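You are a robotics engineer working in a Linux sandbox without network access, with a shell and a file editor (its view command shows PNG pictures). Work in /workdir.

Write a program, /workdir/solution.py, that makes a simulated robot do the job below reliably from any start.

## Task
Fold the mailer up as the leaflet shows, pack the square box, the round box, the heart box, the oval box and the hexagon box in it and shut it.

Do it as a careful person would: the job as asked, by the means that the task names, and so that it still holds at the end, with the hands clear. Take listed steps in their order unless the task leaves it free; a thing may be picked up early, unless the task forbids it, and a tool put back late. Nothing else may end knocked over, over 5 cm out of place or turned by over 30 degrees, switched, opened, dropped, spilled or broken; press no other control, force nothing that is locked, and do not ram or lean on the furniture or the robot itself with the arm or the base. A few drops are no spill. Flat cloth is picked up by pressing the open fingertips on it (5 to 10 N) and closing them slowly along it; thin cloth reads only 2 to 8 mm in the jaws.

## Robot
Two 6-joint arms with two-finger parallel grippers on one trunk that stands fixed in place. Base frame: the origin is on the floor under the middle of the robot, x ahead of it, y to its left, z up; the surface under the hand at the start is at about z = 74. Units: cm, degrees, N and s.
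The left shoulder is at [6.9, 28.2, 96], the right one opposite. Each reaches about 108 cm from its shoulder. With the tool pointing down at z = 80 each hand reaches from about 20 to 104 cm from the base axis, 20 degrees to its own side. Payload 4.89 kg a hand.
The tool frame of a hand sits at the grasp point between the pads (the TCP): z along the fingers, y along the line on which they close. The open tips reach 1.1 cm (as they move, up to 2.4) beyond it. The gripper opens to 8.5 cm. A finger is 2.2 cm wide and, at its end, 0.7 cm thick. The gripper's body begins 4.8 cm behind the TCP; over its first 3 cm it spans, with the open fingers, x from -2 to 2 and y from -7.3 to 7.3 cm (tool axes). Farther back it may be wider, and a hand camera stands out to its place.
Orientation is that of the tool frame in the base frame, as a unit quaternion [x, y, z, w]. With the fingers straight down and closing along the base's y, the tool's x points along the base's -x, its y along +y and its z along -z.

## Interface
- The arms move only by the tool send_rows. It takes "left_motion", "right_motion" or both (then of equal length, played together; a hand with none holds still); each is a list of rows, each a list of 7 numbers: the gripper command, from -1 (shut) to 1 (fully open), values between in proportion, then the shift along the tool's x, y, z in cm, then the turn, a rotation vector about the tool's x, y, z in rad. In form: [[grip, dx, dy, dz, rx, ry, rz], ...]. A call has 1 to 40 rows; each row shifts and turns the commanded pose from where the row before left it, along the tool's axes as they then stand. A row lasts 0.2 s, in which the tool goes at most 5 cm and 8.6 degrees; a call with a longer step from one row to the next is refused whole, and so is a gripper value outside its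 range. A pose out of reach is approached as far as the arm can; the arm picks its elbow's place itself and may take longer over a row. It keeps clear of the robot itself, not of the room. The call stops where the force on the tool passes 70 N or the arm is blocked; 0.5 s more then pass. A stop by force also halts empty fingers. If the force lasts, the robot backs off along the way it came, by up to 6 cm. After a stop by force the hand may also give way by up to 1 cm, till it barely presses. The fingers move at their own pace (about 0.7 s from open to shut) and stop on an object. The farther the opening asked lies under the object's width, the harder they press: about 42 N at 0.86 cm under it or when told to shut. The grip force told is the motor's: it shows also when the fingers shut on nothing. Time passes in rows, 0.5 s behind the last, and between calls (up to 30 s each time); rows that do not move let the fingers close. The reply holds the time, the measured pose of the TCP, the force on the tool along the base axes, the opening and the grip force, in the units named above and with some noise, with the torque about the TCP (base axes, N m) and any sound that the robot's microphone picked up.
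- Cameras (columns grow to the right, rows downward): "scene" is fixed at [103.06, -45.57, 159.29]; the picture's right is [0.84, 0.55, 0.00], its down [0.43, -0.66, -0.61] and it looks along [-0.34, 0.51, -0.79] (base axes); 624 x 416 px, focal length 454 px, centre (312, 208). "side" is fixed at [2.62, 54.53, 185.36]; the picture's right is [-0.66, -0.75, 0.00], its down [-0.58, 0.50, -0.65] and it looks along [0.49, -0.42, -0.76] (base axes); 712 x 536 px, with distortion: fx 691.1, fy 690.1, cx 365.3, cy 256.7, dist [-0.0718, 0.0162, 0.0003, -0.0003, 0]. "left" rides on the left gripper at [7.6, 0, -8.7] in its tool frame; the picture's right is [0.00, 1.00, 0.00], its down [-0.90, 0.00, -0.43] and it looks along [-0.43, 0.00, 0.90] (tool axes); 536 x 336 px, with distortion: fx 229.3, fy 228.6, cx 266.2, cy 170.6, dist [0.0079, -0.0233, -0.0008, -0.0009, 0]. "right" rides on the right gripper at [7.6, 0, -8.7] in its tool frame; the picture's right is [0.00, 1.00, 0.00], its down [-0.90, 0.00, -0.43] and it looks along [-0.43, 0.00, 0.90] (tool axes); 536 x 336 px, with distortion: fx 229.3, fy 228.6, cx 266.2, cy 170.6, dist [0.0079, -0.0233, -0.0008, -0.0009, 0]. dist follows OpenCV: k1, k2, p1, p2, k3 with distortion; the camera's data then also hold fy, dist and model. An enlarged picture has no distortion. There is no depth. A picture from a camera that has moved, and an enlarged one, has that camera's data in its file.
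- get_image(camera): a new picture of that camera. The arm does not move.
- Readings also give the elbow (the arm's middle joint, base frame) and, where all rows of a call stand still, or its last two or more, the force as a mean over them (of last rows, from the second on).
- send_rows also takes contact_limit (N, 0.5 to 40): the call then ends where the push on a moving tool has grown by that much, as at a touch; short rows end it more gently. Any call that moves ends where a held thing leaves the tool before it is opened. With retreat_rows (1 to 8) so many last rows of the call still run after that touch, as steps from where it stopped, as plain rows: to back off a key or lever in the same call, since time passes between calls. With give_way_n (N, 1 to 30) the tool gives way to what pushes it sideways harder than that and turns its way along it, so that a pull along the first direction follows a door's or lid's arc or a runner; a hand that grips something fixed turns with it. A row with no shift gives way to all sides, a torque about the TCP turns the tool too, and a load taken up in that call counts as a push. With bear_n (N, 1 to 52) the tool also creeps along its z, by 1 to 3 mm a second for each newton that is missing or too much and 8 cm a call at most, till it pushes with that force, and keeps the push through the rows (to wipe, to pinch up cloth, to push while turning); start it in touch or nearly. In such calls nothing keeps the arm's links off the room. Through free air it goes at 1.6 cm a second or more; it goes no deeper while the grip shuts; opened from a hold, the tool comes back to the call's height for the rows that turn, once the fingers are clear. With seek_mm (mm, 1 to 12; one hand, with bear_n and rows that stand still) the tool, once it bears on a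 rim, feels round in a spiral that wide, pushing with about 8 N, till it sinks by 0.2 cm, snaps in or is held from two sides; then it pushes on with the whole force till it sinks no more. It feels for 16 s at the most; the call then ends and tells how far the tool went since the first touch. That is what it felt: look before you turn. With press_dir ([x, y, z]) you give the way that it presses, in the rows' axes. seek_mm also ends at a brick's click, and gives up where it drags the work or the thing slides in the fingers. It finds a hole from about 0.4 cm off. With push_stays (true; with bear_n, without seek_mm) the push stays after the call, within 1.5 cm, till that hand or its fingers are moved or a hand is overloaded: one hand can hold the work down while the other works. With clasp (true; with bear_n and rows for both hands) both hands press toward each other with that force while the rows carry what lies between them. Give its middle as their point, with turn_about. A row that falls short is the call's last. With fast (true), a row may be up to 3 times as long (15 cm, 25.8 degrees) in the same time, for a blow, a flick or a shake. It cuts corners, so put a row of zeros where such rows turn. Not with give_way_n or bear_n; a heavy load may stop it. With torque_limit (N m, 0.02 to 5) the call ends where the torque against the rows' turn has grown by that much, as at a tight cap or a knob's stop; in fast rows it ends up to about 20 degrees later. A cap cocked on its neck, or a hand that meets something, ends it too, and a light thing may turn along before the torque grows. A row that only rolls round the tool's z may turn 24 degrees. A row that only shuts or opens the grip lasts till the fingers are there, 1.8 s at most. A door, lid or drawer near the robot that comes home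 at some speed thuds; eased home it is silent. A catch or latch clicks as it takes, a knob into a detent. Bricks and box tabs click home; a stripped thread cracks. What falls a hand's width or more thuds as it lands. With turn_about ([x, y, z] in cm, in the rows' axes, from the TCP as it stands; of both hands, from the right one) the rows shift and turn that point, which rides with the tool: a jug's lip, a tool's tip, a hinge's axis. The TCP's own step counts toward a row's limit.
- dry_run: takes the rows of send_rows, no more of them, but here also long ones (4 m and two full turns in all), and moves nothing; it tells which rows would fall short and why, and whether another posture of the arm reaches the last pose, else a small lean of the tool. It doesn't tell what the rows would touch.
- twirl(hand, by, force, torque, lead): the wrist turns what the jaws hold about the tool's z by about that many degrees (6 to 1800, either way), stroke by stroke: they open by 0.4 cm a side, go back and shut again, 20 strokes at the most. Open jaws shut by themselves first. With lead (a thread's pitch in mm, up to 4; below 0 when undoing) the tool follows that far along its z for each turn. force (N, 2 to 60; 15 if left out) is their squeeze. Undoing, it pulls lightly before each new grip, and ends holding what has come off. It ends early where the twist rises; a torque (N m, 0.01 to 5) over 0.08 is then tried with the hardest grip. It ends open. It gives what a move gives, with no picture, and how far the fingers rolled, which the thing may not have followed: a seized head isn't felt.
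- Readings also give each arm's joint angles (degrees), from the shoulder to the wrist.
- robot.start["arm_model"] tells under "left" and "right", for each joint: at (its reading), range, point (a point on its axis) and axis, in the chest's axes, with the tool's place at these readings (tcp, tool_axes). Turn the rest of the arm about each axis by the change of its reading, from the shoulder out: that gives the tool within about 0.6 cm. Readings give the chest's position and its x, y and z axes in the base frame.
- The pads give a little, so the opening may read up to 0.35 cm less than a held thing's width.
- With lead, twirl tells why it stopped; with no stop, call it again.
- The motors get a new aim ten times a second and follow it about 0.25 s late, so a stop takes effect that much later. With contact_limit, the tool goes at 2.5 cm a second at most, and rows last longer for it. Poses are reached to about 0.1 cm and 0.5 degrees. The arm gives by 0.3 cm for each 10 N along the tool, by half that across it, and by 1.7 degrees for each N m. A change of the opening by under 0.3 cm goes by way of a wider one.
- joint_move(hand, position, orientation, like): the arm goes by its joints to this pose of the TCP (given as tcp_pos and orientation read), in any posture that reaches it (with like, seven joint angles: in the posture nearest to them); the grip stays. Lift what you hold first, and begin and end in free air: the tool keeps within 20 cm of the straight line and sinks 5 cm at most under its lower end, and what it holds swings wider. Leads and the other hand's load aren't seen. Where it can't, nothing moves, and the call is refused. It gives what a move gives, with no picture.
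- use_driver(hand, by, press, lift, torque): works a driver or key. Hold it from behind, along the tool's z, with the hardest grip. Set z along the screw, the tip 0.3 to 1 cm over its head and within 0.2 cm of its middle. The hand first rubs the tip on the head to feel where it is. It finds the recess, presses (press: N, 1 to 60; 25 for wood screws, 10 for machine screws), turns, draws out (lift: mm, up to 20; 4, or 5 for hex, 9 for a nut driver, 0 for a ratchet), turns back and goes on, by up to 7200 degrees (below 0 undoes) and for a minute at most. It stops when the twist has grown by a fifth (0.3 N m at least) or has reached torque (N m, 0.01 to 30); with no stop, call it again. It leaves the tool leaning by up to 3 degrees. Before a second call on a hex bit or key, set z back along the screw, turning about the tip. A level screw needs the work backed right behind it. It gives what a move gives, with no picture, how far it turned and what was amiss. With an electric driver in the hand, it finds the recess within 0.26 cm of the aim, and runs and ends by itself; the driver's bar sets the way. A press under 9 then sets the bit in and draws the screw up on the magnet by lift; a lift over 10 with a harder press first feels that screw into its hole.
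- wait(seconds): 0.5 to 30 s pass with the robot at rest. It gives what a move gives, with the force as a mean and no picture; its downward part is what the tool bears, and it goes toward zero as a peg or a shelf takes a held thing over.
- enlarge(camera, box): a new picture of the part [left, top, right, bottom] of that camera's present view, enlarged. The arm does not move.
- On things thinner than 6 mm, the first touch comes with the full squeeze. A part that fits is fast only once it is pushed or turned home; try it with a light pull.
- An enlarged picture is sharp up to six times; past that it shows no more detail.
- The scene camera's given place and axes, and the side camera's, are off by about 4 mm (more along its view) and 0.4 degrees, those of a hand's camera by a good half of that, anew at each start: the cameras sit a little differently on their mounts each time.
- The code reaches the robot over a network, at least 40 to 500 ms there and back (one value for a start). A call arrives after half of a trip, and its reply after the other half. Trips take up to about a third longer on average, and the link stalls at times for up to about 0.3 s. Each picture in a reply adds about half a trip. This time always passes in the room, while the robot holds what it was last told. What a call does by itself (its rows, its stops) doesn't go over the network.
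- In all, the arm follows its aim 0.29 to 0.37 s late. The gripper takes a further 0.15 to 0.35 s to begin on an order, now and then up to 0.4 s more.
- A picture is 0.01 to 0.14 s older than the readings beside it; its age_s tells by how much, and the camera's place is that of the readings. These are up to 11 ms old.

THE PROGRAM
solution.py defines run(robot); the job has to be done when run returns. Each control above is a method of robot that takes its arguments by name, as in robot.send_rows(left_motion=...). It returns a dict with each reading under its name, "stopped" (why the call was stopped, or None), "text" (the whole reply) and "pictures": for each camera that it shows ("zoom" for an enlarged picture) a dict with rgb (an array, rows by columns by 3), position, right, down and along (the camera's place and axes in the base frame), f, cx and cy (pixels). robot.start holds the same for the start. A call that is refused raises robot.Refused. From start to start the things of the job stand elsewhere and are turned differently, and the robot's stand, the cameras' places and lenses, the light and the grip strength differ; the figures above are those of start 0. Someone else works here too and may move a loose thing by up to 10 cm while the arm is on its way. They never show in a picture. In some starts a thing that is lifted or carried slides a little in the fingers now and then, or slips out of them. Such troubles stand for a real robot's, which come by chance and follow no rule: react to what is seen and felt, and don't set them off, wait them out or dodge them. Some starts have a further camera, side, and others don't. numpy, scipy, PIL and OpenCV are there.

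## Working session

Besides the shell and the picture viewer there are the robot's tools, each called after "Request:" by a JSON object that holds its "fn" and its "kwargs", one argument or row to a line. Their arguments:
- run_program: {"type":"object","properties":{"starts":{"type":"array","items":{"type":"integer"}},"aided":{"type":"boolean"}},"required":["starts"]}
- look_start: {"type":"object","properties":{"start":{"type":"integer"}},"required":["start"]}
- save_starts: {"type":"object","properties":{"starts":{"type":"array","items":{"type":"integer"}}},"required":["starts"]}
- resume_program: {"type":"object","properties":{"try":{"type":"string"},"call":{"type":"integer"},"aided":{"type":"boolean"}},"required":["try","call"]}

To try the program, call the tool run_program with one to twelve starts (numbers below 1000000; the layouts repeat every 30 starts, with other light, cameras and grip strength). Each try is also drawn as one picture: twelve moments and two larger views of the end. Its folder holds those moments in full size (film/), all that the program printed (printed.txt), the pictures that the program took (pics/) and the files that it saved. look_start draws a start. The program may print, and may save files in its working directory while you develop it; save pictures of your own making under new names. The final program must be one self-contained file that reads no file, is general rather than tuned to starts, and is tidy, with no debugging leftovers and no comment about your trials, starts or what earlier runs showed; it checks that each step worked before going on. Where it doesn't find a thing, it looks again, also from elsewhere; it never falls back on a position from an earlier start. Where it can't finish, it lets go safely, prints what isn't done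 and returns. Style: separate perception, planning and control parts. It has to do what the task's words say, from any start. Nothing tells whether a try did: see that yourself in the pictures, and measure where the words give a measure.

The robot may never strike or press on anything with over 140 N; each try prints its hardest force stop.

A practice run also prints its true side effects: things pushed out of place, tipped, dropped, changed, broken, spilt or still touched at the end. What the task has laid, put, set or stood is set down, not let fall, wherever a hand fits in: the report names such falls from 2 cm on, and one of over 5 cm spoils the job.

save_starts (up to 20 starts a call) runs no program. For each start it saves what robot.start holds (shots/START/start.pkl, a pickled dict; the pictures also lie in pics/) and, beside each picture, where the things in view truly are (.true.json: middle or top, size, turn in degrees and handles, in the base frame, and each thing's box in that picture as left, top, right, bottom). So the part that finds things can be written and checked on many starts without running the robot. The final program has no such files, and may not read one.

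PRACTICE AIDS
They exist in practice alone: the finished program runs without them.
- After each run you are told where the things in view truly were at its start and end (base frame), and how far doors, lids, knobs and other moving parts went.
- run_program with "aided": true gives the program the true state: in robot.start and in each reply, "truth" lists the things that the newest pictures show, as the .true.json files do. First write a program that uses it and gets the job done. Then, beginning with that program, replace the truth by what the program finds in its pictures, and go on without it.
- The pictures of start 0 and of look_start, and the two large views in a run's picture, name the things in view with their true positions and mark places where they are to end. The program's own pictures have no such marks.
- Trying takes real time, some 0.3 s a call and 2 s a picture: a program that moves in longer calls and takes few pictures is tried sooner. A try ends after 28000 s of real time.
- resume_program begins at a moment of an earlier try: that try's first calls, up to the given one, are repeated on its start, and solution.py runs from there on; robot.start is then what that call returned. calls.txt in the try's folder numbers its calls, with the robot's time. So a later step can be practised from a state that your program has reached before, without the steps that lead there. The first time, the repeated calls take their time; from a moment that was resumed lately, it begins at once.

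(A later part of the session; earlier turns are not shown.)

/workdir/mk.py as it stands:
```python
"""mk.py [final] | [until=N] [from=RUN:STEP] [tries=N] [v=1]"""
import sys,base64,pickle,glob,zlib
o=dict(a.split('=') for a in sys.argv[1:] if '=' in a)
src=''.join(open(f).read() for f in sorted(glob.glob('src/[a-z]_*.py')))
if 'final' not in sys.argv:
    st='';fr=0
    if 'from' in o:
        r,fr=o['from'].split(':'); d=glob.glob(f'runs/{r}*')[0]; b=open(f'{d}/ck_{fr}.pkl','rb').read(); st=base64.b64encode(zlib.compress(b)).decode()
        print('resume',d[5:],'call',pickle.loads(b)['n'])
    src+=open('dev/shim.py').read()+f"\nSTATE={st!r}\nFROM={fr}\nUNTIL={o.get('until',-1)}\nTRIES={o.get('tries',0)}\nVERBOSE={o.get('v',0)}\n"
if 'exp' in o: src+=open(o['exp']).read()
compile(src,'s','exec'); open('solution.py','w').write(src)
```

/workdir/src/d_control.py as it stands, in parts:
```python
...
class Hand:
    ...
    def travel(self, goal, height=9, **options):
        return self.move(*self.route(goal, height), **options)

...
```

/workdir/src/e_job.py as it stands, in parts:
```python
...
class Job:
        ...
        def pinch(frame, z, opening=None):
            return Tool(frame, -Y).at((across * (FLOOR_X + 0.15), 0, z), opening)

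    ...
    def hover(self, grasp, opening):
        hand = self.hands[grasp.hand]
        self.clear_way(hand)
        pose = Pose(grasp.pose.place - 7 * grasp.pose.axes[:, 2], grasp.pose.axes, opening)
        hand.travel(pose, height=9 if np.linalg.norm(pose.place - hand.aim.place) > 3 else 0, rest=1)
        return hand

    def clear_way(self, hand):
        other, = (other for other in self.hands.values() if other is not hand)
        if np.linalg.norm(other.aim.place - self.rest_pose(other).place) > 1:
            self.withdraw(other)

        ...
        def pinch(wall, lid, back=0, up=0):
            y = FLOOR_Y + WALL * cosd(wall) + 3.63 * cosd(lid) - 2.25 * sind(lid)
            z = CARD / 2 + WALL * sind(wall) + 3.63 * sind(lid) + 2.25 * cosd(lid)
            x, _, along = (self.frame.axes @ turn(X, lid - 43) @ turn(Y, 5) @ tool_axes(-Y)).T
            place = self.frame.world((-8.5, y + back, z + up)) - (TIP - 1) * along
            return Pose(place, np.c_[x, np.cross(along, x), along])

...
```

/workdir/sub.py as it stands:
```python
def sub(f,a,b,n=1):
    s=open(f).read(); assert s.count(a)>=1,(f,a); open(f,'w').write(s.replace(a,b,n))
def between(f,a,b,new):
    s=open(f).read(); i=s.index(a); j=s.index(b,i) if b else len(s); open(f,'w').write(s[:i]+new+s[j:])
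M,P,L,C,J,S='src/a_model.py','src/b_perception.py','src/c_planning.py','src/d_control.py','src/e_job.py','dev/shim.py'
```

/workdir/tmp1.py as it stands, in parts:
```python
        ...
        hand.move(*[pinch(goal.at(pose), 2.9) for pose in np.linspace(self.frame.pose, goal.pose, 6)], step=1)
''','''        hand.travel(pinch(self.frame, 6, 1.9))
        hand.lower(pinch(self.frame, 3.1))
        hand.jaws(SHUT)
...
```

```bash
cd /workdir && cat src/a_model.py src/c_planning.py
```

```text
"""Fold a die-cut mailer, pack five small boxes in it and shut it.

The parts are: the model of the things, perception (hand cameras), planning
(where to work and how to grasp), control (the two arms) and the job's steps.
Units are cm, degrees and N.  The mailer's own frame has its origin under the
middle of its floor, x across, y toward the lid and z up from the table.
"""
import re
from collections import namedtuple
from contextlib import suppress
from functools import partial
from itertools import product

import cv2
import numpy as np
from scipy.ndimage import distance_transform_edt, map_coordinates
from scipy.optimize import least_squares
from scipy.spatial.transform import Rotation


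# =============================================================================
# Model
# =============================================================================

TABLE = 74.0        # height of the work surface
CARD = 0.3          # thickness of the card
X, Y, Z = np.eye(3)


class Failure(Exception):
    """A step could not be brought to its end."""


def vec(*values):
    return np.array(values, float)


def unit(v):
    return np.asarray(v, float) / np.linalg.norm(v)


def sind(angle):
    return np.sin(np.radians(angle))


def cosd(angle):
    return np.cos(np.radians(angle))


def turn(axis, angle):
    return Rotation.from_rotvec(unit(axis) * np.radians(angle)).as_matrix()


def solid(outline, z=0.):
    return np.c_[outline, np.full(len(outline), z)]


def wrap(angle):
    return (angle + 180) % 360 - 180


class Frame:
    """A frame on the table; mirrored if need be, so that its x points away from the robot."""

    def __init__(self, x, y, yaw, mirrored=False):
        self.pose = vec(x, y, yaw)
        self.mirrored = mirrored
        self.origin = vec(x, y, TABLE)
        self.axes = turn(Z, yaw) @ np.diag([1., -1. if mirrored else 1., 1.])

    def at(self, pose):
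        return Frame(*pose, self.mirrored)

    def world(self, points):
        return np.asarray(points, float) @ self.axes.T + self.origin

    def local(self, points):
        return (np.asarray(points, float) - self.origin) @ self.axes


Panel = namedtuple('Panel', 'parent hinge outward outline')

FLOOR_X, FLOOR_Y = 9.15, 7.15       # half size of the floor, to its creases
WALL = 4.12                         # height of the walls
EAR_Y = 6.87                        # creases of the ears
ROLL_Y = -11.58                     # middle of the double crease on the front wall
LID_X, LID_Y, FLAP_Y = 8.7, FLOOR_Y + WALL, 24.58
TUCK = 3.3                          # depth of the lid's wings and flap


def _panels():
    def both(half):
        return np.array(half + [(-x, y) for x, y in reversed(half)])

    panels = {
        'floor': Panel(None, None, None, both([(FLOOR_X, -FLOOR_Y), (FLOOR_X, FLOOR_Y)])),
        'front wall': Panel('floor', -FLOOR_Y * Y, -Y, both([(9.3, -11.25), (9.3, -FLOOR_Y)])),
        'wall top': Panel('front wall', -11.25 * Y, -Y, both([(9.0, -11.92), (9.0, -11.25)])),
        'inner wall': Panel('wall top', -11.92 * Y, -Y, both([
            (3.15, -15.9), (3.6, -16.24), (6.35, -16.24), (6.9, -15.9), (8.55, -15.9), (8.85, -11.92)])),
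        'back wall': Panel('floor', FLOOR_Y * Y, Y, both([(9.25, FLOOR_Y), (9.25, LID_Y)])),
        'lid': Panel('back wall', LID_Y * Y, Y, both([(LID_X, LID_Y), (LID_X, FLAP_Y)])),
        'flap': Panel('lid', FLAP_Y * Y, Y, both([(8.1, FLAP_Y), (7.05, 27.8)])),
    }
    for place, s in (('near', -1), ('far', 1)):
        side, mirror = place + ' side', vec(s, 1)
        panels[side] = Panel('floor', s * FLOOR_X * X, s * X, mirror * [
            (FLOOR_X, -EAR_Y), (13.27, -EAR_Y), (13.27, EAR_Y), (FLOOR_X, EAR_Y)])
        panels[place + ' front ear'] = Panel(side, -EAR_Y * Y, -Y, mirror * [
            (9.55, -12.2), (12.05, -12.2), (13.08, -10.3), (13.08, -EAR_Y), (9.55, -EAR_Y)])
        panels[place + ' back ear'] = Panel(side, EAR_Y * Y, Y, mirror * [
            (9.55, EAR_Y), (13.08, EAR_Y), (13.08, 9.65), (12.05, 11.6), (9.55, 11.6)])
        panels[place + ' wing'] = Panel('lid', s * LID_X * X, s * X, mirror * [
            (LID_X, 11.8), (9.57, 12.1), (10.4, 12.75), (11.3, 13.9), (12, 15.3), (12, 22.45), (LID_X, 23.7)])
    return panels


PANELS = _panels()
BLANK_MIDDLE = vec(0, 6, 0)

# The three creases of the front wall, at the stages of its folding.
FRONT_FLAT, FRONT_CREASED, FRONT_RAISED, FRONT_SPRUNG, FRONT_LOCKED = (
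    dict(zip(('front wall', 'wall top', 'inner wall'), angles))
    for angles in ((0, 0, 0), (0, 10, 24), (46, 12, 30), (52, 35, 68), (89, 89, 90)))


def panel_poses(frame, angles):
    """For each panel, the rotation and shift that take it from the flat blank into the room."""
    poses = {}
    for name, panel in PANELS.items():
        if panel.parent is None:
            poses[name] = frame.axes, frame.world([0, 0, CARD / 2])
        else:
            axes, origin = poses[panel.parent]
            fold = turn(np.cross(panel.outward, Z), angles.get(name, 0))
            poses[name] = axes @ fold, origin + axes @ (panel.hinge - fold @ panel.hinge)
    return poses


def panel_polygons(frame, angles=None):
    """The outlines of the panels in the room; without angles, those of the flat blank."""
    return [solid(PANELS[name].outline) @ axes.T + origin
            for name, (axes, origin) in panel_poses(frame, angles or {}).items()]


# A grip is the direction in which the jaws close, the width there and the point to hold.
Grip = namedtuple('Grip', 'angle width point')
Shape = namedtuple('Shape', 'outline height period grips hue hue_range saturation')


def _arc(middle, radii, first, last, count):
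    angles = np.linspace(first, last, count)
    return np.c_[cosd(angles), sind(angles)] * radii + middle


def _grips(angles, width):
    return [Grip(angle, width, vec(0, 0)) for angle in angles]


BOXES = {
    'square box': Shape(_arc(0, 2.97, 45, 315, 4), 3.0, 90, _grips((0, 90), 4.2), 140, 35, 0.2),
    'round box': Shape(_arc(0, 2.2, 0, 345, 24), 3.0, 1, _grips(range(0, 180, 15), 4.4), 48, 10, 0.48),
    'heart box': Shape(
        np.r_[[(-2.2, -2.2)], _arc((0.73, -0.73), 1.47, -90, 90, 9), _arc((-0.73, 0.73), 1.47, 0, 180, 9)],
        2.6, 360, [Grip(0, 4.4, vec(0, -0.5)), Grip(90, 4.4, vec(-0.5, 0))], -4, 17, 0.35),
    'oval box': Shape(_arc(0, (2.7, 1.8), 0, 345, 24), 2.8, 180, _grips((90,), 3.6), 280, 38, 0.2),
    'hexagon box': Shape(_arc(0, 2.5, 0, 300, 6), 3.0, 60, _grips((30, 90, 150), 4.33), 23, 9, 0.53),
}
BOX_RADIUS = 2.8    # a circle this wide holds any of them



# =============================================================================
# Planning
# =============================================================================

HANDS = ('left', 'right')
SIDE = {'left': 1, 'right': -1}
SHUT, OPEN = 0., 8.5
TIP = 2.39          # how far the shut fingertips reach beyond the TCP
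FINGER = 1.1        # half the width of a finger
SQUEEZE = 0.6       # the jaws are told this much less than a box's width; a full grip may crush it

# What is left out of a pose stays as it was.
Pose = namedtuple('Pose', 'place axes opening', defaults=(None, None, None))
Grasp = namedtuple('Grasp', 'hand pose width span box closing')
Posture = namedtuple('Posture', 'stretch bearing roll wrist')

# Place of each box in the mailer, and the direction in which the jaws hold it there.
CELLS = {
    'square box': (5.35, -2.4, Y), 'oval box': (-0.1, -2.7, Y), 'round box': (-5.6, -2.4, Y),
    'heart box': (0.6, 3.0, X), 'hexagon box': (-5.2, 2.9, X),
}
FREE_CELL = (5.3, 3.8)


def tip_length(opening):
    """The fingers swing on links, so their tips draw back as they open."""
    return TIP + 5.715 * (np.sqrt(1 - (opening / 11.43 - 0.105) ** 2) - cosd(6))


def heading(direction):
    return np.degrees(np.arctan2(direction[1], direction[0]))


def tool_axes(camera, lean=0, toward=None):
    """Axes of a tool that points down with its camera on one side and its wrist leaning over."""
    x = unit([*camera[:2], 0])
    tilt = turn(np.cross(Z, x if toward is None else [*toward[:2], 0]), lean)
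    return tilt @ np.c_[x, np.cross(-Z, x), -Z]


def raised(pose, height):
    return pose._replace(place=pose.place + height * Z)


class Tool:
    """One way of holding the fingers in a frame, and the point of them that does the work.

    That point is the middle of the tips' lowest edge; with `lead`, of the edge that faces that way.
    """

    def __init__(self, frame, camera, lean=0, toward=None, lead=None):
        self.frame = frame
        self.local_axes = tool_axes(camera, lean, toward)
        x, _, z = (frame.axes @ self.local_axes).T
        self.axes = np.c_[x, np.cross(z, x), z]
        self.contact = np.r_[-np.sign(self.axes[2, :2].round(2)) * (FINGER, 0.75), TIP]
        if lead is not None:
            self.contact[0] = FINGER * np.sign(self.direction(lead)[0])

    def direction(self, local):
        """A direction of the frame in the tool's axes."""
        return self.frame.axes @ local @ self.axes

    def at(self, point, opening=None, contact=None):
        contact = self.contact if contact is None else contact
        return Pose(self.frame.world(point) - self.axes @ contact, self.axes, opening)

    def point(self, pose):
        return self.frame.local(pose.place + pose.axes @ self.contact)


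def arm_base(hand):
    return vec(6, 42 * SIDE[hand], 96)


def posture(hand, pose):
    """How far the arm is stretched at this pose, where it points and how far its last joint is rolled."""
    x, _, z = pose.axes.T
    flange = pose.place - 24.2 * z - arm_base(hand)
    bearing = heading(flange) + SIDE[hand] * np.degrees(np.arcsin(13.4 / np.hypot(*flange[:2])))
    ahead, across = vec(cosd(bearing), sind(bearing), 0), vec(-sind(bearing), cosd(bearing), 0)
    link = unit(np.cross(z, across))
    wrist = flange - 10 * link
    roll = np.degrees(np.arctan2(np.cross(link, x) @ z, -link @ x))
    return Posture(np.hypot(wrist @ ahead, wrist[2]), bearing, roll, wrist + arm_base(hand))


def reachable(hand, pose, stretch=80.4):
    arm = posture(hand, pose)
    return arm.stretch < stretch and abs(arm.roll) < 168


def within_reach(hand, pose):
    """The pose, drawn toward the arm's base as far as need be."""
    inward = unit((arm_base(hand) - pose.place) * (1, 1, 0))
    while posture(hand, pose).stretch > 79:
        pose = pose._replace(place=pose.place + inward)
    return pose


def route(hand, start, goal, height, table):
    """Poses that lead up to a height, across and down, clear of the leaflet and the wrist's stop."""
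    def lifted(pose):
        return raised(pose, max(0, TABLE + height - (pose.place + TIP * pose.axes[:, 2])[2]))

    first, last = lifted(start), lifted(goal)
    middle = (first.place + last.place) / 2
    if table is not None:
        room = table.read(table.leaflet_distance, np.linspace(first.place, last.place, 20))
        if room.min() < min(room[0] - 0.5, room[-1] - 0.5, 10):
            near, far = sorted((first.place, last.place), key=lambda place: place[0])
            middle[:2] = near[0], far[1]
    swing = Rotation.from_matrix(first.axes.T @ last.axes)
    halfway = Rotation.from_rotvec(swing.as_rotvec() / 2).as_matrix()
    rolled = [arm.bearing + arm.roll for arm in (posture(hand, first), posture(hand, last))]
    if abs(rolled[1] - rolled[0]) > 150:
        halfway = halfway @ turn(Z, wrap(heading(-(first.axes @ halfway)[:, 0]) - np.mean(rolled)))
    return [first, Pose(middle, first.axes @ halfway, goal.opening), last, goal]


def box_footprint(name, box):
    return Frame(*box).world(solid(BOXES[name].outline))


class Obstacles:
    """What stands on the table, as footprints with heights."""

    def __init__(self, table, frame, angles, boxes):
        self.table = table
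        walls = table.paint([panel for panel in panel_polygons(frame, angles) if panel[:, 2].max() > TABLE + 1])
        others = table.paint([box_footprint(name, box) for name, box in boxes.items()])
        self.layers = [(table.distance(walls), WALL + CARD), (table.distance(others), 3 + CARD),
                       (table.leaflet_distance, 30)]

    def clearance(self, hand, pose):
        """Smallest gap between these things and the gripper, taken as a set of balls."""
        half, tip = pose.opening / 2, tip_length(pose.opening)
        balls = np.array([
            *[(x, s * (half + 0.4), tip - back, 0.45) for x in (-0.7, 0.7) for s in (-1, 1) for back in (0.4, 2)],
            *[(0, s * (half / 2 + 2.2), -3, 1.2) for s in (-1, 1)],
            *[(0, s * 5.2, -6.4, 2.1) for s in (-1, 1)],
            (8, 0, -9.7, 2.4), (-4, 0, -10, 2.2), (0, 0, -14, 4.4), (0, 0, -24, 4.6)])
        points = np.r_[balls[:, :3] @ pose.axes.T + pose.place, [posture(hand, pose).wrist]]
        radii, heights = np.r_[balls[:, 3], 5.5], points[:, 2] - TABLE
        gaps = [np.hypot(self.table.read(distance, points), np.maximum(heights - top, 0)) - radii
                for distance, top in self.layers]
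        return min(np.min(gaps), (heights - radii)[8:].min())


def make_grasp(hand, name, box, grip, closing, lean, margin):
    shape = BOXES[name]
    axes = tool_axes((-sind(closing), cosd(closing)), lean)
    pads = Frame(*box).world([*grip.point, max(shape.height - 0.9, 1.7 + 0.5 * abs(sind(lean)))])
    span = np.ptp(box_footprint(name, box) @ axes[:, 1])
    pose = Pose(pads - axes[:, 2] * (tip_length(grip.width) - 1), axes, span + margin)
    return Grasp(hand, pose, grip.width, span, box, closing)


def carried(grasp, place, spin):
    """The pose at which the held box stands at a place, spun by an angle."""
    rotation = turn(Z, spin)
    offset = grasp.pose.place - Frame(*grasp.box).origin
    return Pose(place + rotation @ offset, rotation @ grasp.pose.axes, grasp.width + 0.7)


def ranked_grasps(name, box, obstacles, leans, skews=(0,)):
    """The grasps that the arms can make, the best first."""
    shape, found = BOXES[name], []
    for hand, grip, flip, lean, skew in product(HANDS, shape.grips, (0, 180), leans, skews):
        for margin in (2.2, 1.0):
            grasp = make_grasp(hand, name, box, grip, box[2] + grip.angle + flip + skew, lean, margin)
            if not reachable(hand, grasp.pose, 81.2):
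                break
            arm, gap = posture(hand, grasp.pose), obstacles.clearance(hand, grasp.pose)
            if gap > -0.2:
                found.append((abs(lean) / 10 + abs(skew) / 8 + abs(arm.roll) / 150 - margin - 4 * min(gap, 0.8)
                              + arm.stretch / 20 + 2 * max(arm.stretch - 79.5, 0), grasp))
            if gap > 0.8:
                break
    return [grasp for _, grasp in sorted(found, key=lambda item: item[0])]


def cell_pose(grasp, name, frame, obstacles):
    """The pose that puts the held box in its cell, if there is one."""
    x, y, closing = CELLS[name]
    poses = [carried(grasp, frame.world([x, y, CARD]), heading(frame.axes @ closing) + flip - grasp.closing)
             for flip in (0, 180)]
    poses = [pose for pose in poses
             if reachable(grasp.hand, pose) and obstacles.clearance(grasp.hand, pose) > -0.5]
    return min(poses, key=lambda pose: abs(posture(grasp.hand, pose).roll), default=None)


def parking_pose(grasp, table, keep_clear, boxes, obstacles):
    """The pose that sets the held box down on a free spot close by, well within the arm's reach."""
    base = arm_base(grasp.hand)[:2]
    reach = np.linalg.norm(table.xy - base, axis=-1)
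    free = (table.distance(~table.top) > 3) & (table.distance(keep_clear) > 7.5) & (reach < 84)
    free &= table.leaflet_distance > 10
    for box in boxes.values():
        free &= np.linalg.norm(table.xy - box[:2], axis=-1) > 9
    spots = table.xy[::3, ::3][free[::3, ::3]]
    for spot in sorted(spots, key=lambda spot: np.linalg.norm(spot - grasp.box[:2])):
        pose = carried(grasp, vec(*spot, TABLE), heading(spot - base) - heading(grasp.box[:2] - base))
        if reachable(grasp.hand, pose) and obstacles.clearance(grasp.hand, pose) > 0.4:
            return pose
    return None


def work_place(table, frame):
    """Where both arms reach all round the mailer; its near side juts out over the table's edge."""
    return frame.at((min(table.edge + 9.5, 75), 8.5 if frame.mirrored else -8.5, 0))


def cage(frame, diagonal, z=0., gap=0.):
    """Poses of the front and the lid hand with a fingertip in each of two opposite corners of the blank."""
    poses = []
    for across, along, (x, y) in ((diagonal, -1, (8.82, -12.2)), (-diagonal, 1, (LID_X, 23.7))):
        tool = Tool(frame, -X, 6 * (across > 0), lead=-across * X)
        poses.append(tool.at((across * (x + gap), y + along * (0.75 + gap), z), SHUT))
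    return poses


def swept_area(table, start, goal):
    """What the mailer and the fingers in its corners pass over on the way."""
    hull = solid([(-12, -15), (12, -15), (11.5, 26), (-11.5, 26)])
    frames = [start.at(pose) for pose in np.linspace(start.pose, goal.pose, 12)]
    return table.paint([polygon for frame in frames for polygon in [frame.world(hull), *panel_polygons(frame)]])
```

```bash
cd /workdir && cat src/b_perception.py; cat dev/shim.py dev/x4.py
```

```text
# =============================================================================
# Perception
# =============================================================================

FINGERS_IN_VIEW = np.array([    # what the open gripper hides of its camera's picture
    (0, 294), (28, 270), (86, 264), (136, 214), (158, 199), (186, 197), (197, 208), (197, 246), (174, 300),
    (218, 311), (314, 311), (358, 300), (335, 246), (337, 200), (372, 197), (392, 211), (448, 266),
    (506, 272), (536, 305), (536, 336), (0, 336)], np.int32)
MOUNT_SPREAD = vec(0.25, 0.25, 0.35, 0.25, 0.25, 0.25)     # how far off a hand camera may sit


class Camera:
    """What is learnt about one camera: its colour cast and the error of its mount."""

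    def __init__(self, name):
        self.name = name
        self.gain = None
        self.mount = np.zeros(6)

    def balance(self, rgb):
        if self.gain is None:
            low, high = rgb.min(-1), rgb.max(-1)
            pale = (low > 0.7 * high) & (high < 252)
            white = rgb[pale & (low >= np.percentile(low[pale], 90))].mean(0)
            self.gain = (white.mean() / white).astype(np.float32)
        return rgb * self.gain


class View:
    """One picture, freed of distortion and colour cast."""

    def __init__(self, camera, picture, jaws_open=True):
        self.camera = camera
        self.given_place = vec(*picture['position'])
        self.given_axes = np.array([picture['right'], picture['down'], picture['along']], float)
        self.focal = vec(picture['f'], picture.get('fy', picture['f']))
        self.centre = vec(picture['cx'], picture['cy'])
        rgb = np.asarray(picture['rgb'], np.float32)
        valid = np.ones(rgb.shape[:2], np.float32)
        cv2.fillPoly(valid, [FINGERS_IN_VIEW if jaws_open else cv2.convexHull(FINGERS_IN_VIEW)], 0)
        if picture.get('dist') is not None:
            lens = np.diag([*self.focal, 1.])
            lens[:2, 2] = self.centre
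            rgb, valid = (cv2.undistort(image, lens, vec(*picture['dist'])) for image in (rgb, valid))
        self.valid = valid > 0.99
        rgb = camera.balance(cv2.GaussianBlur(rgb, (0, 0), 0.7))
        self.whiteness = rgb.min(-1) - 1.5 * np.ptp(rgb, axis=-1)
        self.hue, self.saturation, self.value = cv2.split(cv2.cvtColor(rgb, cv2.COLOR_RGB2HSV))
        self.card = self.valid & (self.saturation < 0.13) & (self.value > 45)
        self.mat = self.coloured(212, 22, 0.13)

    def coloured(self, hue, hue_range, saturation):
        return (self.valid & (np.abs(wrap(self.hue - hue)) < hue_range)
                & (self.saturation > saturation) & (self.value > 15))

    def pose(self):
        mount = self.camera.mount
        tilt = Rotation.from_rotvec(mount[3:], degrees=True).as_matrix()
        return self.given_place + mount[:3] @ self.given_axes, tilt @ self.given_axes

    def project(self, points):
        place, axes = self.pose()
        seen = (points - place) @ axes.T
        return seen[..., :2] / np.maximum(seen[..., 2:], 0.5) * self.focal + self.centre

    def on_level(self, pixels, z):
        """Where the rays of these pixels meet the level z."""
        place, axes = self.pose()
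        rays = (pixels - self.centre) / self.focal @ axes[:2] + axes[2]
        return place + rays * (z - place[2]) / np.minimum(rays[..., 2:], -1e-3)

    def paint(self, polygons):
        """Mask of the pixels that these polygons in the room cover."""
        mask = np.zeros(self.valid.shape, np.uint8)
        for polygon in polygons:
            cv2.fillPoly(mask, [np.round(self.project(polygon) * 16).astype(np.int32)], 1, shift=4)
        return mask > 0


def sample(image, pixels, order=0):
    return map_coordinates(image.astype(np.float32), [pixels[..., 1], pixels[..., 0]], order=order)


class TableMap:
    """The table seen from straight above, put together from several views."""

    CELL = 0.5
    CORNER = vec(40, -80)
    SIZE = (180, 320)
    RIM = 2.0       # bare wood around the mat

    def __init__(self, views):
        cells = np.stack(np.indices(self.SIZE), -1)
        self.xy = cells * self.CELL + self.CORNER
        points = np.dstack([self.xy, np.full(self.SIZE, TABLE)])
        self.seen, self.card, self.mat = (
            sum(sample(getattr(view, layer), view.project(points)) for view in views)
            for layer in ('valid', 'card', 'mat'))
        mat = cv2.morphologyEx((self.mat > 0.6 * self.seen).astype(np.uint8), cv2.MORPH_OPEN, np.ones((5, 5)))
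        count, labels, stats, _ = cv2.connectedComponentsWithStats(mat)
        wide = [i for i in range(1, count) if stats[i, cv2.CC_STAT_AREA] * self.CELL ** 2 > 300]
        if not wide:
            raise Failure('the table is not in view')
        mat = np.isin(labels, wide)
        hull = cv2.convexHull(cv2.findNonZero(mat.astype(np.uint8)))
        self.top = cv2.fillConvexPoly(np.zeros(self.SIZE, np.uint8), hull, 1) > 0
        self.edge = self._near_edge(mat)
        self.leaflet_distance = None

    def _near_edge(self, mat):
        """The x of the table's edge that faces the robot."""
        columns = np.flatnonzero(mat.any(0))
        first = mat.argmax(0)[columns]
        first = first[np.abs(first - np.percentile(first, 25, method='lower')) <= 2]
        return self.CORNER[0] + (first.mean() - 0.5) * self.CELL - self.RIM

    def paint(self, polygons):
        mask = np.zeros(self.SIZE, np.uint8)
        for polygon in polygons:
            cells = (polygon[:, :2] - self.CORNER) / self.CELL
            cv2.fillPoly(mask, [np.round(cells[:, ::-1] * 16).astype(np.int32)], 1, shift=4)
        return mask > 0

    def distance(self, mask):
        """Map of the distance to the nearest cell of a mask."""
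        return distance_transform_edt(~mask) * self.CELL if mask.any() else np.full(self.SIZE, 99.)

    def read(self, layer, points):
        cells = (np.asarray(points)[..., :2] - self.CORNER) / self.CELL
        values = map_coordinates(layer.astype(float), cells.reshape(-1, 2).T, order=1, mode='nearest')
        return values.reshape(cells.shape[:-1])

    def mark_leaflet(self, frame):
        """Whatever else is white on the table is the leaflet on its stand."""
        away = self.distance(self.paint(panel_polygons(frame))) > 1.5
        white = self.top & away & (self.card > 0) & (self.mat == 0)
        white = cv2.morphologyEx(white.astype(np.uint8), cv2.MORPH_OPEN, np.ones((3, 3)))
        self.leaflet_distance = self.distance(cv2.morphologyEx(white, cv2.MORPH_CLOSE, np.ones((15, 15))) > 0)

    def find_blank(self):
        """Rough frame of the flat mailer: the place and turn at which its outline fits best."""
        share = (2 * self.card - self.seen) / np.maximum(self.seen, 1)
        half, spot = 56, self.CORNER + 56 * self.CELL
        share = np.pad(share.astype(np.float32), half)
        best = (0.6, None)
        for yaw in range(-90, 270, 3):
            offset = turn(Z, yaw)[:2] @ BLANK_MIDDLE
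            inside = self.paint(panel_polygons(Frame(*(spot - offset), yaw)))[:2 * half, :2 * half]
            depth = distance_transform_edt(inside)
            band = inside & (depth < 6)
            ring = ~inside & (distance_transform_edt(~inside) < 4)
            pattern = (band / band.sum() - ring / ring.sum()) / 2
            scores = cv2.matchTemplate(share, pattern.astype(np.float32), cv2.TM_CCORR)
            cell = np.unravel_index(scores.argmax(), scores.shape)
            if scores[cell] > best[0]:
                mirrored = yaw > 90
                place = self.CORNER + vec(*cell) * self.CELL - offset
                best = scores[cell], Frame(*place, yaw - 180 * mirrored, mirrored)
        return best[1]


def _edge_points(outline, spacing=0.4):
    """Points along a panel's edges, with the edges' directions and outward normals."""
    points, tangents = [], []
    for a, b in zip(outline, np.roll(outline, -1, 0)):
        count = int(np.linalg.norm(b - a) / spacing)
        for i in range(1, count):
            points.append(a + (b - a) * i / count)
            tangents.append(unit(b - a))
    points, tangents = solid(points), solid(tangents)
    sense = np.sign(cv2.contourArea(outline.astype(np.float32), oriented=True))
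    return points, tangents, sense * np.cross(tangents, Z)


EDGES = {name: _edge_points(panel.outline) for name, panel in PANELS.items()}


def _face(view, pose):
    """Offset from a panel's middle plane to the face that the camera sees."""
    axes, origin = pose
    return np.sign((view.pose()[0] - origin) @ axes[:, 2]) * CARD / 2 * Z


def silhouette(view, frame, angles):
    polygons = []
    for name, pose in panel_poses(frame, angles).items():
        polygons.append((solid(PANELS[name].outline) + _face(view, pose)) @ pose[0].T + pose[1])
    return cv2.morphologyEx(view.paint(polygons).astype(np.uint8), cv2.MORPH_CLOSE, np.ones((5, 5))) > 0


def _outline(view, frame, angles):
    """For each panel, its points on the mailer's silhouette, with their pixels and outward normals."""
    cover = silhouette(view, frame, angles)
    for name, pose in panel_poses(frame, angles).items():
        flat, tangents, outward = EDGES[name]
        flat = flat + _face(view, pose)
        pixels, ahead, beyond = (view.project(p @ pose[0].T + pose[1])
                                 for p in (flat, flat + 0.1 * tangents, flat + 0.1 * outward))
        normals = (ahead - pixels)[:, ::-1] * (1, -1)
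        normals /= np.linalg.norm(normals, axis=1, keepdims=True) + 1e-9
        normals *= np.sign(((beyond - pixels) * normals).sum(1, keepdims=True))
        free = (sample(cover, pixels + 2.5 * normals) == 0) & (sample(cover, pixels + 5 * normals) == 0)
        if free.any():
            yield name, flat[free], pixels[free], normals[free]


def _match_edges(view, frame, angles, reach):
    """Pair points of the mailer's silhouette with the card's edges in the picture."""
    steps = np.arange(-reach - 1, reach + 1.25, 0.5)
    for name, flat, pixels, normals in _outline(view, frame, angles):
        lines = pixels[:, None] + steps[:, None] * normals[:, None]
        profile = sample(view.whiteness, lines, 1)
        drop = profile[:, :-2] - profile[:, 2:]
        inside, outside = (sample(view.saturation, lines[:, 1:-1] + way * normals[:, None], 1) for way in (-2, 3))
        strength = (inside < 0.22) * np.clip(8 * (outside - inside), 0, 1) * drop / (np.abs(profile[:, :-2]) + 40)
        peak = steps[1:-1][(strength * (1 - 0.3 * np.abs(steps[1:-1]) / reach)).argmax(1)]
        weights = np.maximum(drop, 0) ** 2 * (np.abs(steps[1:-1] - peak[:, None]) <= 2)
        offsets = weights @ steps[1:-1] / (weights.sum(1) + 1e-9)
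        found = sample(view.valid, lines).all(1) & (strength.max(1) > 0.07)
        if found.any():
            yield view, name, flat[found], normals[found], (pixels + offsets[:, None] * normals)[found]


def agreement(views, frame, angles):
    """The share of the silhouette that parts mailer from mat (upright or level edges, whichever is less)."""
    hits, checked = np.zeros(2), np.zeros(2)
    for view in views:
        for _, _, pixels, normals in _outline(view, frame, angles):
            inner, outer = pixels - 4 * normals, pixels + 5 * normals
            telling = sample(view.valid, inner) * sample(view.mat | view.card, outer)
            checked += telling @ normals ** 2
            hits += telling * (sample(view.mat, outer) > sample(view.mat, inner)) @ normals ** 2
    return np.min(hits / np.maximum(checked, 15))


def fit_mailer(views, frame, angles, free=(), calibrate=False):
    """Fit the mailer's place, the free hinges and, if asked, the cameras' mounts to the views.

    Returns the frame, the angles and how well they agree with the views.
    """
    cameras = list({view.camera.name: view.camera for view in views}.values()) if calibrate else []
    first = np.r_[frame.pose, [angles[name] for name in free], *[camera.mount for camera in cameras]]
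    prior = np.r_[first[:3 + len(free)], np.zeros(6 * len(cameras))]
    spread = np.r_[3, 3, 10, [3] * len(free), np.tile(MOUNT_SPREAD / 4, len(cameras))]

    def unpack(values):
        for camera, mount in zip(cameras, values[3 + len(free):].reshape(-1, 6)):
            camera.mount = mount.copy()
        return frame.at(values[:3]), {**angles, **dict(zip(free, values[3:]))}

    def gaps(values, matches):
        poses = panel_poses(*unpack(values))
        return np.concatenate([[]] + [
            ((view.project(flat @ poses[name][0].T + poses[name][1]) - pixels) * normals).sum(1)
            for view, name, flat, normals, pixels in matches])

    values = first
    for reach in (12, 8, 4, 3):
        matches = [match for view in views for match in _match_edges(view, *unpack(values), reach)]
        scale = reach / 4

        def errors(trial):
            gap = gaps(trial, matches) / scale
            return np.r_[scale * np.sign(gap) * np.sqrt(np.log1p(gap ** 2)), (trial - prior) / spread]

        values = least_squares(errors, values, max_nfev=12).x
    return *unpack(values), agreement(views, *unpack(values))


def coverage(views, frame, angles):
    """The pixels of card that the silhouette covers, less all others that it covers."""
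    covers = [silhouette(view, frame, angles) for view in views]
    return sum(2 * (cover & view.card).sum() - (cover & view.valid).sum() for view, cover in zip(views, covers))


def rough_frame(views, frame, angles):
    """The frame, not far from this one, at which the silhouette covers the card best."""
    for shifts, turns in ((range(-12, 13, 2), (0,)), ((-1, 0, 1), range(-30, 31, 5)), ((-1, 0, 1), (-2, 0, 2))):
        frame = max((frame.at(frame.pose + change) for change in product(shifts, shifts, turns)),
                    key=lambda frame: coverage(views, frame, angles))
    return frame


def rough_angles(views, frame, angles, name):
    """The angles, with one hinge set so that the silhouette covers the card best."""
    def score(state):
        return coverage(views, frame, {**angles, **state}) - 0.3 * abs(state[name] - angles.get(name, 0))

    if name == 'front wall':
        states = FRONT_FLAT, FRONT_CREASED, FRONT_RAISED, FRONT_SPRUNG, FRONT_LOCKED
    elif name.endswith('ear'):      # it shows only while it sticks out; folded in, it is white on white
        states = [{name: angle} for angle in (*range(-40, 0, 5), 80)]
    else:
        states = [{name: angle} for angle in range(0, 115, 5)]
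    return {**angles, **max(states, key=score)}


def mismatch(view, frame, angles, table):
    """The share of the band along the mailer's outline that shows the wrong thing."""
    cover = silhouette(view, frame, angles)
    inside, outside = distance_transform_edt(cover), distance_transform_edt(~cover)
    inner, outer = (view.valid & (12 < depth) & (depth < 30) for depth in (inside, outside))
    outer &= view.on_level(np.dstack(np.indices(cover.shape)[::-1]), TABLE)[..., 0] > table.edge
    return ((inner & view.mat).sum() + (outer & view.card).sum()) / max((inner | outer).sum(), 1)


def _fit_box(view, shape, contour, floor):
    """Place and turn at which an upright box fills the contour's hull best, and how well it does."""
    directions = _arc(0, 1, 0, 352, 45).T
    extent = (contour @ directions).max(0)
    middle = view.on_level(contour.mean(0), TABLE + floor + shape.height / 2)

    def corners(pose):
        ring = Frame(*pose).world(solid(shape.outline, floor))
        return view.project(np.r_[ring, ring + shape.height * Z])

    def gaps(values):
        return np.r_[(corners(values[:3]) @ directions).max(0) - extent - values[3], values[3]]

    def refined(yaw):
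        return least_squares(gaps, [*middle[:2], yaw, 0], loss='soft_l1', x_scale=(1, 1, 20, 5), max_nfev=8)

    pose = min(map(refined, range(0, shape.period, 30)), key=lambda fit: fit.cost).x[:3]
    model, seen = (cv2.convexHull(points.astype(np.float32)) for points in (corners(pose), contour))
    shared = cv2.intersectConvexConvex(model, seen)[0]
    return shared / (cv2.contourArea(model) + cv2.contourArea(seen) - shared), pose


def find_box(view, name, table, floor=0.):
    """How well the box shows in this view (0 to 1) and its x, y and turn."""
    shape = BOXES[name]
    mask = view.coloured(shape.hue, shape.hue_range, shape.saturation)
    ground = view.on_level(np.c_[columns, rows], TABLE)
    mask[rows, columns] = table.read(table.distance(table.top), ground) < table.RIM - 0.5 + 2 * (shape.hue < 90)
    mask = cv2.morphologyEx(mask.astype(np.uint8), cv2.MORPH_OPEN, np.ones((3, 3)))
    mask = cv2.morphologyEx(mask, cv2.MORPH_CLOSE, np.ones((5, 5)))
    best = 0, None
    for contour in cv2.findContours(mask, cv2.RETR_EXTERNAL, cv2.CHAIN_APPROX_SIMPLE)[0]:
        area = cv2.contourArea(view.on_level(contour[:, 0], TABLE + 1.5)[:, :2].astype(np.float32))
        if 7 < area < 70:
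            best = max(best, _fit_box(view, shape, contour[:, 0], floor), key=lambda result: result[0])
    return best



# ---------------- dev shim ----------------
import pickle, base64, zlib, time, traceback, builtins, copy
np.set_printoptions(precision=2, suppress=True, linewidth=220)
class DEV: n=0; truth=None; log=None; job=None; rows=[]; looks=[]; stage=''; t=0
def log(*a): builtins.print(*a, file=DEV.log, flush=True)
def say(*a): builtins.print(*a); log(*a)
def print(*a): say(f'  !! [{DEV.n}]', *a)
def short(n): return ''.join(w[0] for w in n.split()[1:])
def tstate(T):
    j=DEV.job; out=' '.join(sorted(short(t['name'])+'='+str(round(t['now'])) for t in T if 'now' in t))
    for t in T:
        if t['name']=='mailer' and j.frame is not None:
            out+=f" dM={np.array(t['centre'][:2])-j.frame.pose[:2]} {(t['yaw']-j.frame.pose[2]+90)%180-90:.1f}"
    return out
class Spy:
    def __init__(s,r): s.r=r; s.start=r.start; s.Refused=r.Refused
    def __getattr__(s,k):
        def f(**kw):
            DEV.n+=1; r=getattr(s.r,k)(**kw); DEV.t=r.get('t',DEV.t)
            if r.get('truth'): DEV.truth=r['truth']
            if k=='get_image':
                DEV.pic=r['pictures'][kw['camera']]
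            if k=='send_rows':
                j=DEV.job; fr=j.frame or Frame(0,0,0)
                msg=[l[:240] for l in r['text'].split('\n') if not l.startswith(('left_','right_','t:','chest','stops so far','left joints allow','right joints allow'))]
                for h in HANDS:
                    if h+'_motion' in kw or (VERBOSE>1 and np.linalg.norm(r[h+'_wrist_force'])>3) or np.linalg.norm(vec(*r[h+'_tcp_pos'])-DEV.last.get(h,0))>.25:
                        p=DEV.last[h]=vec(*r[h+'_tcp_pos']); log(f"[{DEV.n}] {r['t']:.0f} {h[0]}{len(kw.get(h+'_motion',[]))} p={fr.local(p)} e={(p-j.arms.aims[h].place)@fr.axes} F={vec(*r[h+'_wrist_force'])@fr.axes} o={r[h+'_opening']}/{r[h+'_gripper_force']:.0f}",*msg)
                if msg and not all(('held thing' in m or 'click' in m or 'contact_limit' in m or 'touch' in m or 'as was asked' in m) for m in msg): builtins.print(f'  [{DEV.n}]',*msg)
                if DEV.watch: watch()
                DEV.rows.append((DEV.n,DEV.stage,DEV.buf)); DEV.buf=[]
            return r
        return f
DEV.buf=[]; DEV.last={}; DEV.watch=None
def watch():
    r=DEV.job.arms.robot.r; T={}
    for cam in ('scene','side','left','right'):
        if cam not in DEV.cams: continue
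        T.update({t['name']:t for t in r.get_image(camera=cam).get('truth') or []}); DEV.n+=1
        got={short(k):t for k,t in T.items() if 'now' in t}
        if all(w in got for w in DEV.watch): break
    m=T.get('mailer'); fr=DEV.job.frame
    log('        W',' '.join(f"{w}={got[w]['now']:.0f}" for w in DEV.watch if w in got),*([fr.local(m['centre']),round((m['yaw']-fr.pose[2]+90)%180-90,1)] if m else []))
def zoom(p,half=8,cam='scene'):
    c=DEV.cams[cam]; q=(DEV.job.frame.world(p)-c['position'])@np.array([c['right'],c['down'],c['along']]).T; u,v,h=q[0]/q[2]*c['f']+c['cx'],q[1]/q[2]*c['f']+c['cy'],half/q[2]*c['f']
    DEV.job.arms.robot.enlarge(camera=cam,box=[int(u-h),int(v-h*.7),int(u+h),int(v+h*.7)])
_row=Arms._row
def row(s,h,p): DEV.buf.append((h,tuple(p))); return _row(s,h,p)
Arms._row=row
_look=Hand.look
def look(s):
    v=_look(s); j=DEV.job; p=dict(DEV.pic); p['rgb']=cv2.imencode('.png',np.asarray(p['rgb']))[1].tobytes(); v.n=DEV.n
    DEV.looks.append(dict(n=DEV.n,stage=DEV.stage,hand=s.name,pic=p,open=s.pose.opening>8.2,truth=DEV.truth,mount=s.camera.mount.copy(),gain=s.camera.gain,
        frame=None if j.frame is None else (j.frame.pose.copy(),j.frame.mirrored),angles=dict(j.angles)))
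    v.truth=DEV.truth or []
    return v
Hand.look=look
_fm=fit_mailer
def fit_mailer(views,frame,angles,free=(),**kw):
    f,a,q=_fm(views,frame,angles,free,**kw); j=DEV.job; old=j.frame; j.frame=f
    T=list({t['name']:t for v in views for t in v.truth}.values())
    log(f'   FIT {[v.n for v in views]} q={q:.2f} {f.pose} d={f.pose-frame.pose}',{k:round(float(a[k])) for k in free},'|',tstate(T)); j.frame=old
    return f,a,q
_mm=mismatch
def mismatch(*a):
    r=_mm(*a); log(f'   MISMATCH {r:.3f}'); return r
_fb=find_box
def find_box(view,name,*a):
    r=_fb(view,name,*a); t={t['name']:t for t in view.truth}.get(name)
    if r[1] is not None and r[0]>.4: log(f'   BOX {view.n} {name} {r[0]:.2f} {r[1]}',*([r[1][:2]-t['centre'][:2],round((r[1][2]-t['yaw'])%BOXES[name].period),t['tilt']] if t else []))
    return r
def save(name):
    j=DEV.job; r,rd=j.arms.robot,j.arms.reading; j.arms.robot=j.arms.reading=None
    def plain(o):
        if isinstance(o,(Pose,Grasp)): return ('#'+type(o).__name__,[plain(x) for x in o])
        if isinstance(o,Frame): return ('#Frame',[*o.pose,o.mirrored])
        return o
    st=dict(n=DEV.n,aims={h:plain(a) for h,a in j.arms.aims.items()},cams={h:(x.camera.gain,x.camera.mount) for h,x in j.hands.items()},
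        job={k:plain(v) for k,v in j.__dict__.items() if k not in('arms','hands','table')},
        table=None if j.table is None else dict(top=j.table.top,edge=j.table.edge,leaflet=j.table.leaflet_distance==0))
    j.arms.robot,j.arms.reading=r,rd
    pickle.dump(st,open(f'ck_{name}.pkl','wb'))
def load(j,st):
    def full(o):
        if isinstance(o,tuple) and o and isinstance(o[0],str) and o[0][0]=='#': return globals()[o[0][1:]](*[full(x) for x in o[1]])
        return o
    DEV.n=st['n']; j.arms.aims={h:full(a) for h,a in st['aims'].items()}
    j.__dict__.update({k:full(v) for k,v in st['job'].items()})
    t=TableMap.__new__(TableMap); t.xy=np.stack(np.indices(t.SIZE),-1)*t.CELL+t.CORNER; t.top=st['table']['top']; t.edge=st['table']['edge']; t.leaflet_distance=t.distance(st['table']['leaflet']); j.table=t
    for h,x in j.hands.items(): x.camera.gain,x.camera.mount=st['cams'][h]; x.table=t
def run(robot):
    DEV.log=open('log.txt','w'); spy=Spy(robot); job=DEV.job=Job(spy); steps=list(job.steps()); i0=0; t0=time.process_time()
    DEV.cams=robot.start.get('pictures') or {}
    if 'scene' not in DEV.cams and 'EXP' in globals(): DEV.cams=dict.fromkeys(HANDS)|robot.get_image(camera='scene')['pictures']; DEV.n+=1
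    if STATE: load(job,pickle.loads(zlib.decompress(base64.b64decode(STATE)))); i0=FROM
    try:
        for i,step in list(enumerate(steps))[i0:]:
            title=step.title
            save(i); DEV.stage=title; log(f'==== {i} {title} (call {DEV.n})')
            job.persist(step,**({'tries':TRIES} if TRIES else {}))
            if VERBOSE or i==len(steps)-1: say(f'{i} {title}: call {DEV.n} t={DEV.t:.0f}',tstate(DEV.truth or []))
            if i==UNTIL: save(i+1); break
        else: job.withdraw()
    except Exception as e:
        say('FAILED in',DEV.stage,'call',DEV.n,repr(e) if isinstance(e,Failure) else traceback.format_exc()[-900:])
    finally:
        pickle.dump(dict(rows=DEV.rows,looks=DEV.looks),open('dev.pkl','wb')); say('cpu',round(time.process_time()-t0),'t',DEV.t)
EXP=1
# forced tray slides and forced drops
_wp=work_place; DEV.off=vec(0,0,0)
def work_place(t,f): g=_wp(t,f); return g.at(g.pose+DEV.off)
_pe=Job.persist
def pe(s,step,**k):
    DEV.off={'fold the ears in':vec(1.5,3,5),'fold the wings and the flap':vec(2,-3,-6),'pack the hexagon box':vec(3,4,9),'shut the lid':vec(3,-4,-9)}.get(step.title,vec(0,0,0))
    if DEV.off.any(): s.settle(); DEV.off=vec(0,0,0)
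    return _pe(s,step,**k)
Job.persist=pe
```

```bash
cd /workdir && python3 - <<'E'
from sub import *
sub(J,"        hand.travel(pinch(self.frame, 6, 1.9))\n","        self.clear_way(hand)\n        hand.travel(pinch(self.frame, 6, 1.9), self.headroom)\n")
E
python3 mk.py exp=dev/x4.py; ls runs | tail -6; grep -h "====\|!!" runs/055*12*/log.txt | head -40; grep -c . runs/055*12*/log.txt
```

```text
054_start8
054_start9
055_start12
055_start14
055_start15
055_start16
==== 0 find the things (call 0)
==== 1 raise the sides (call 24)
==== 2 fold the ears in (call 107)
==== 3 fold the front wall over (call 158)
==== 4 fold the wings and the flap (call 217)
==== 5 pack the square box (call 306)
==== 6 pack the round box (call 321)
==== 7 pack the heart box (call 336)
==== 8 pack the oval box (call 351)
  !! [359] pack the oval box: stopped in row 4 (left hand): the held thing left the tool; the commanded pose is now the measured one
==== 9 pack the hexagon box (call 381)
449
```

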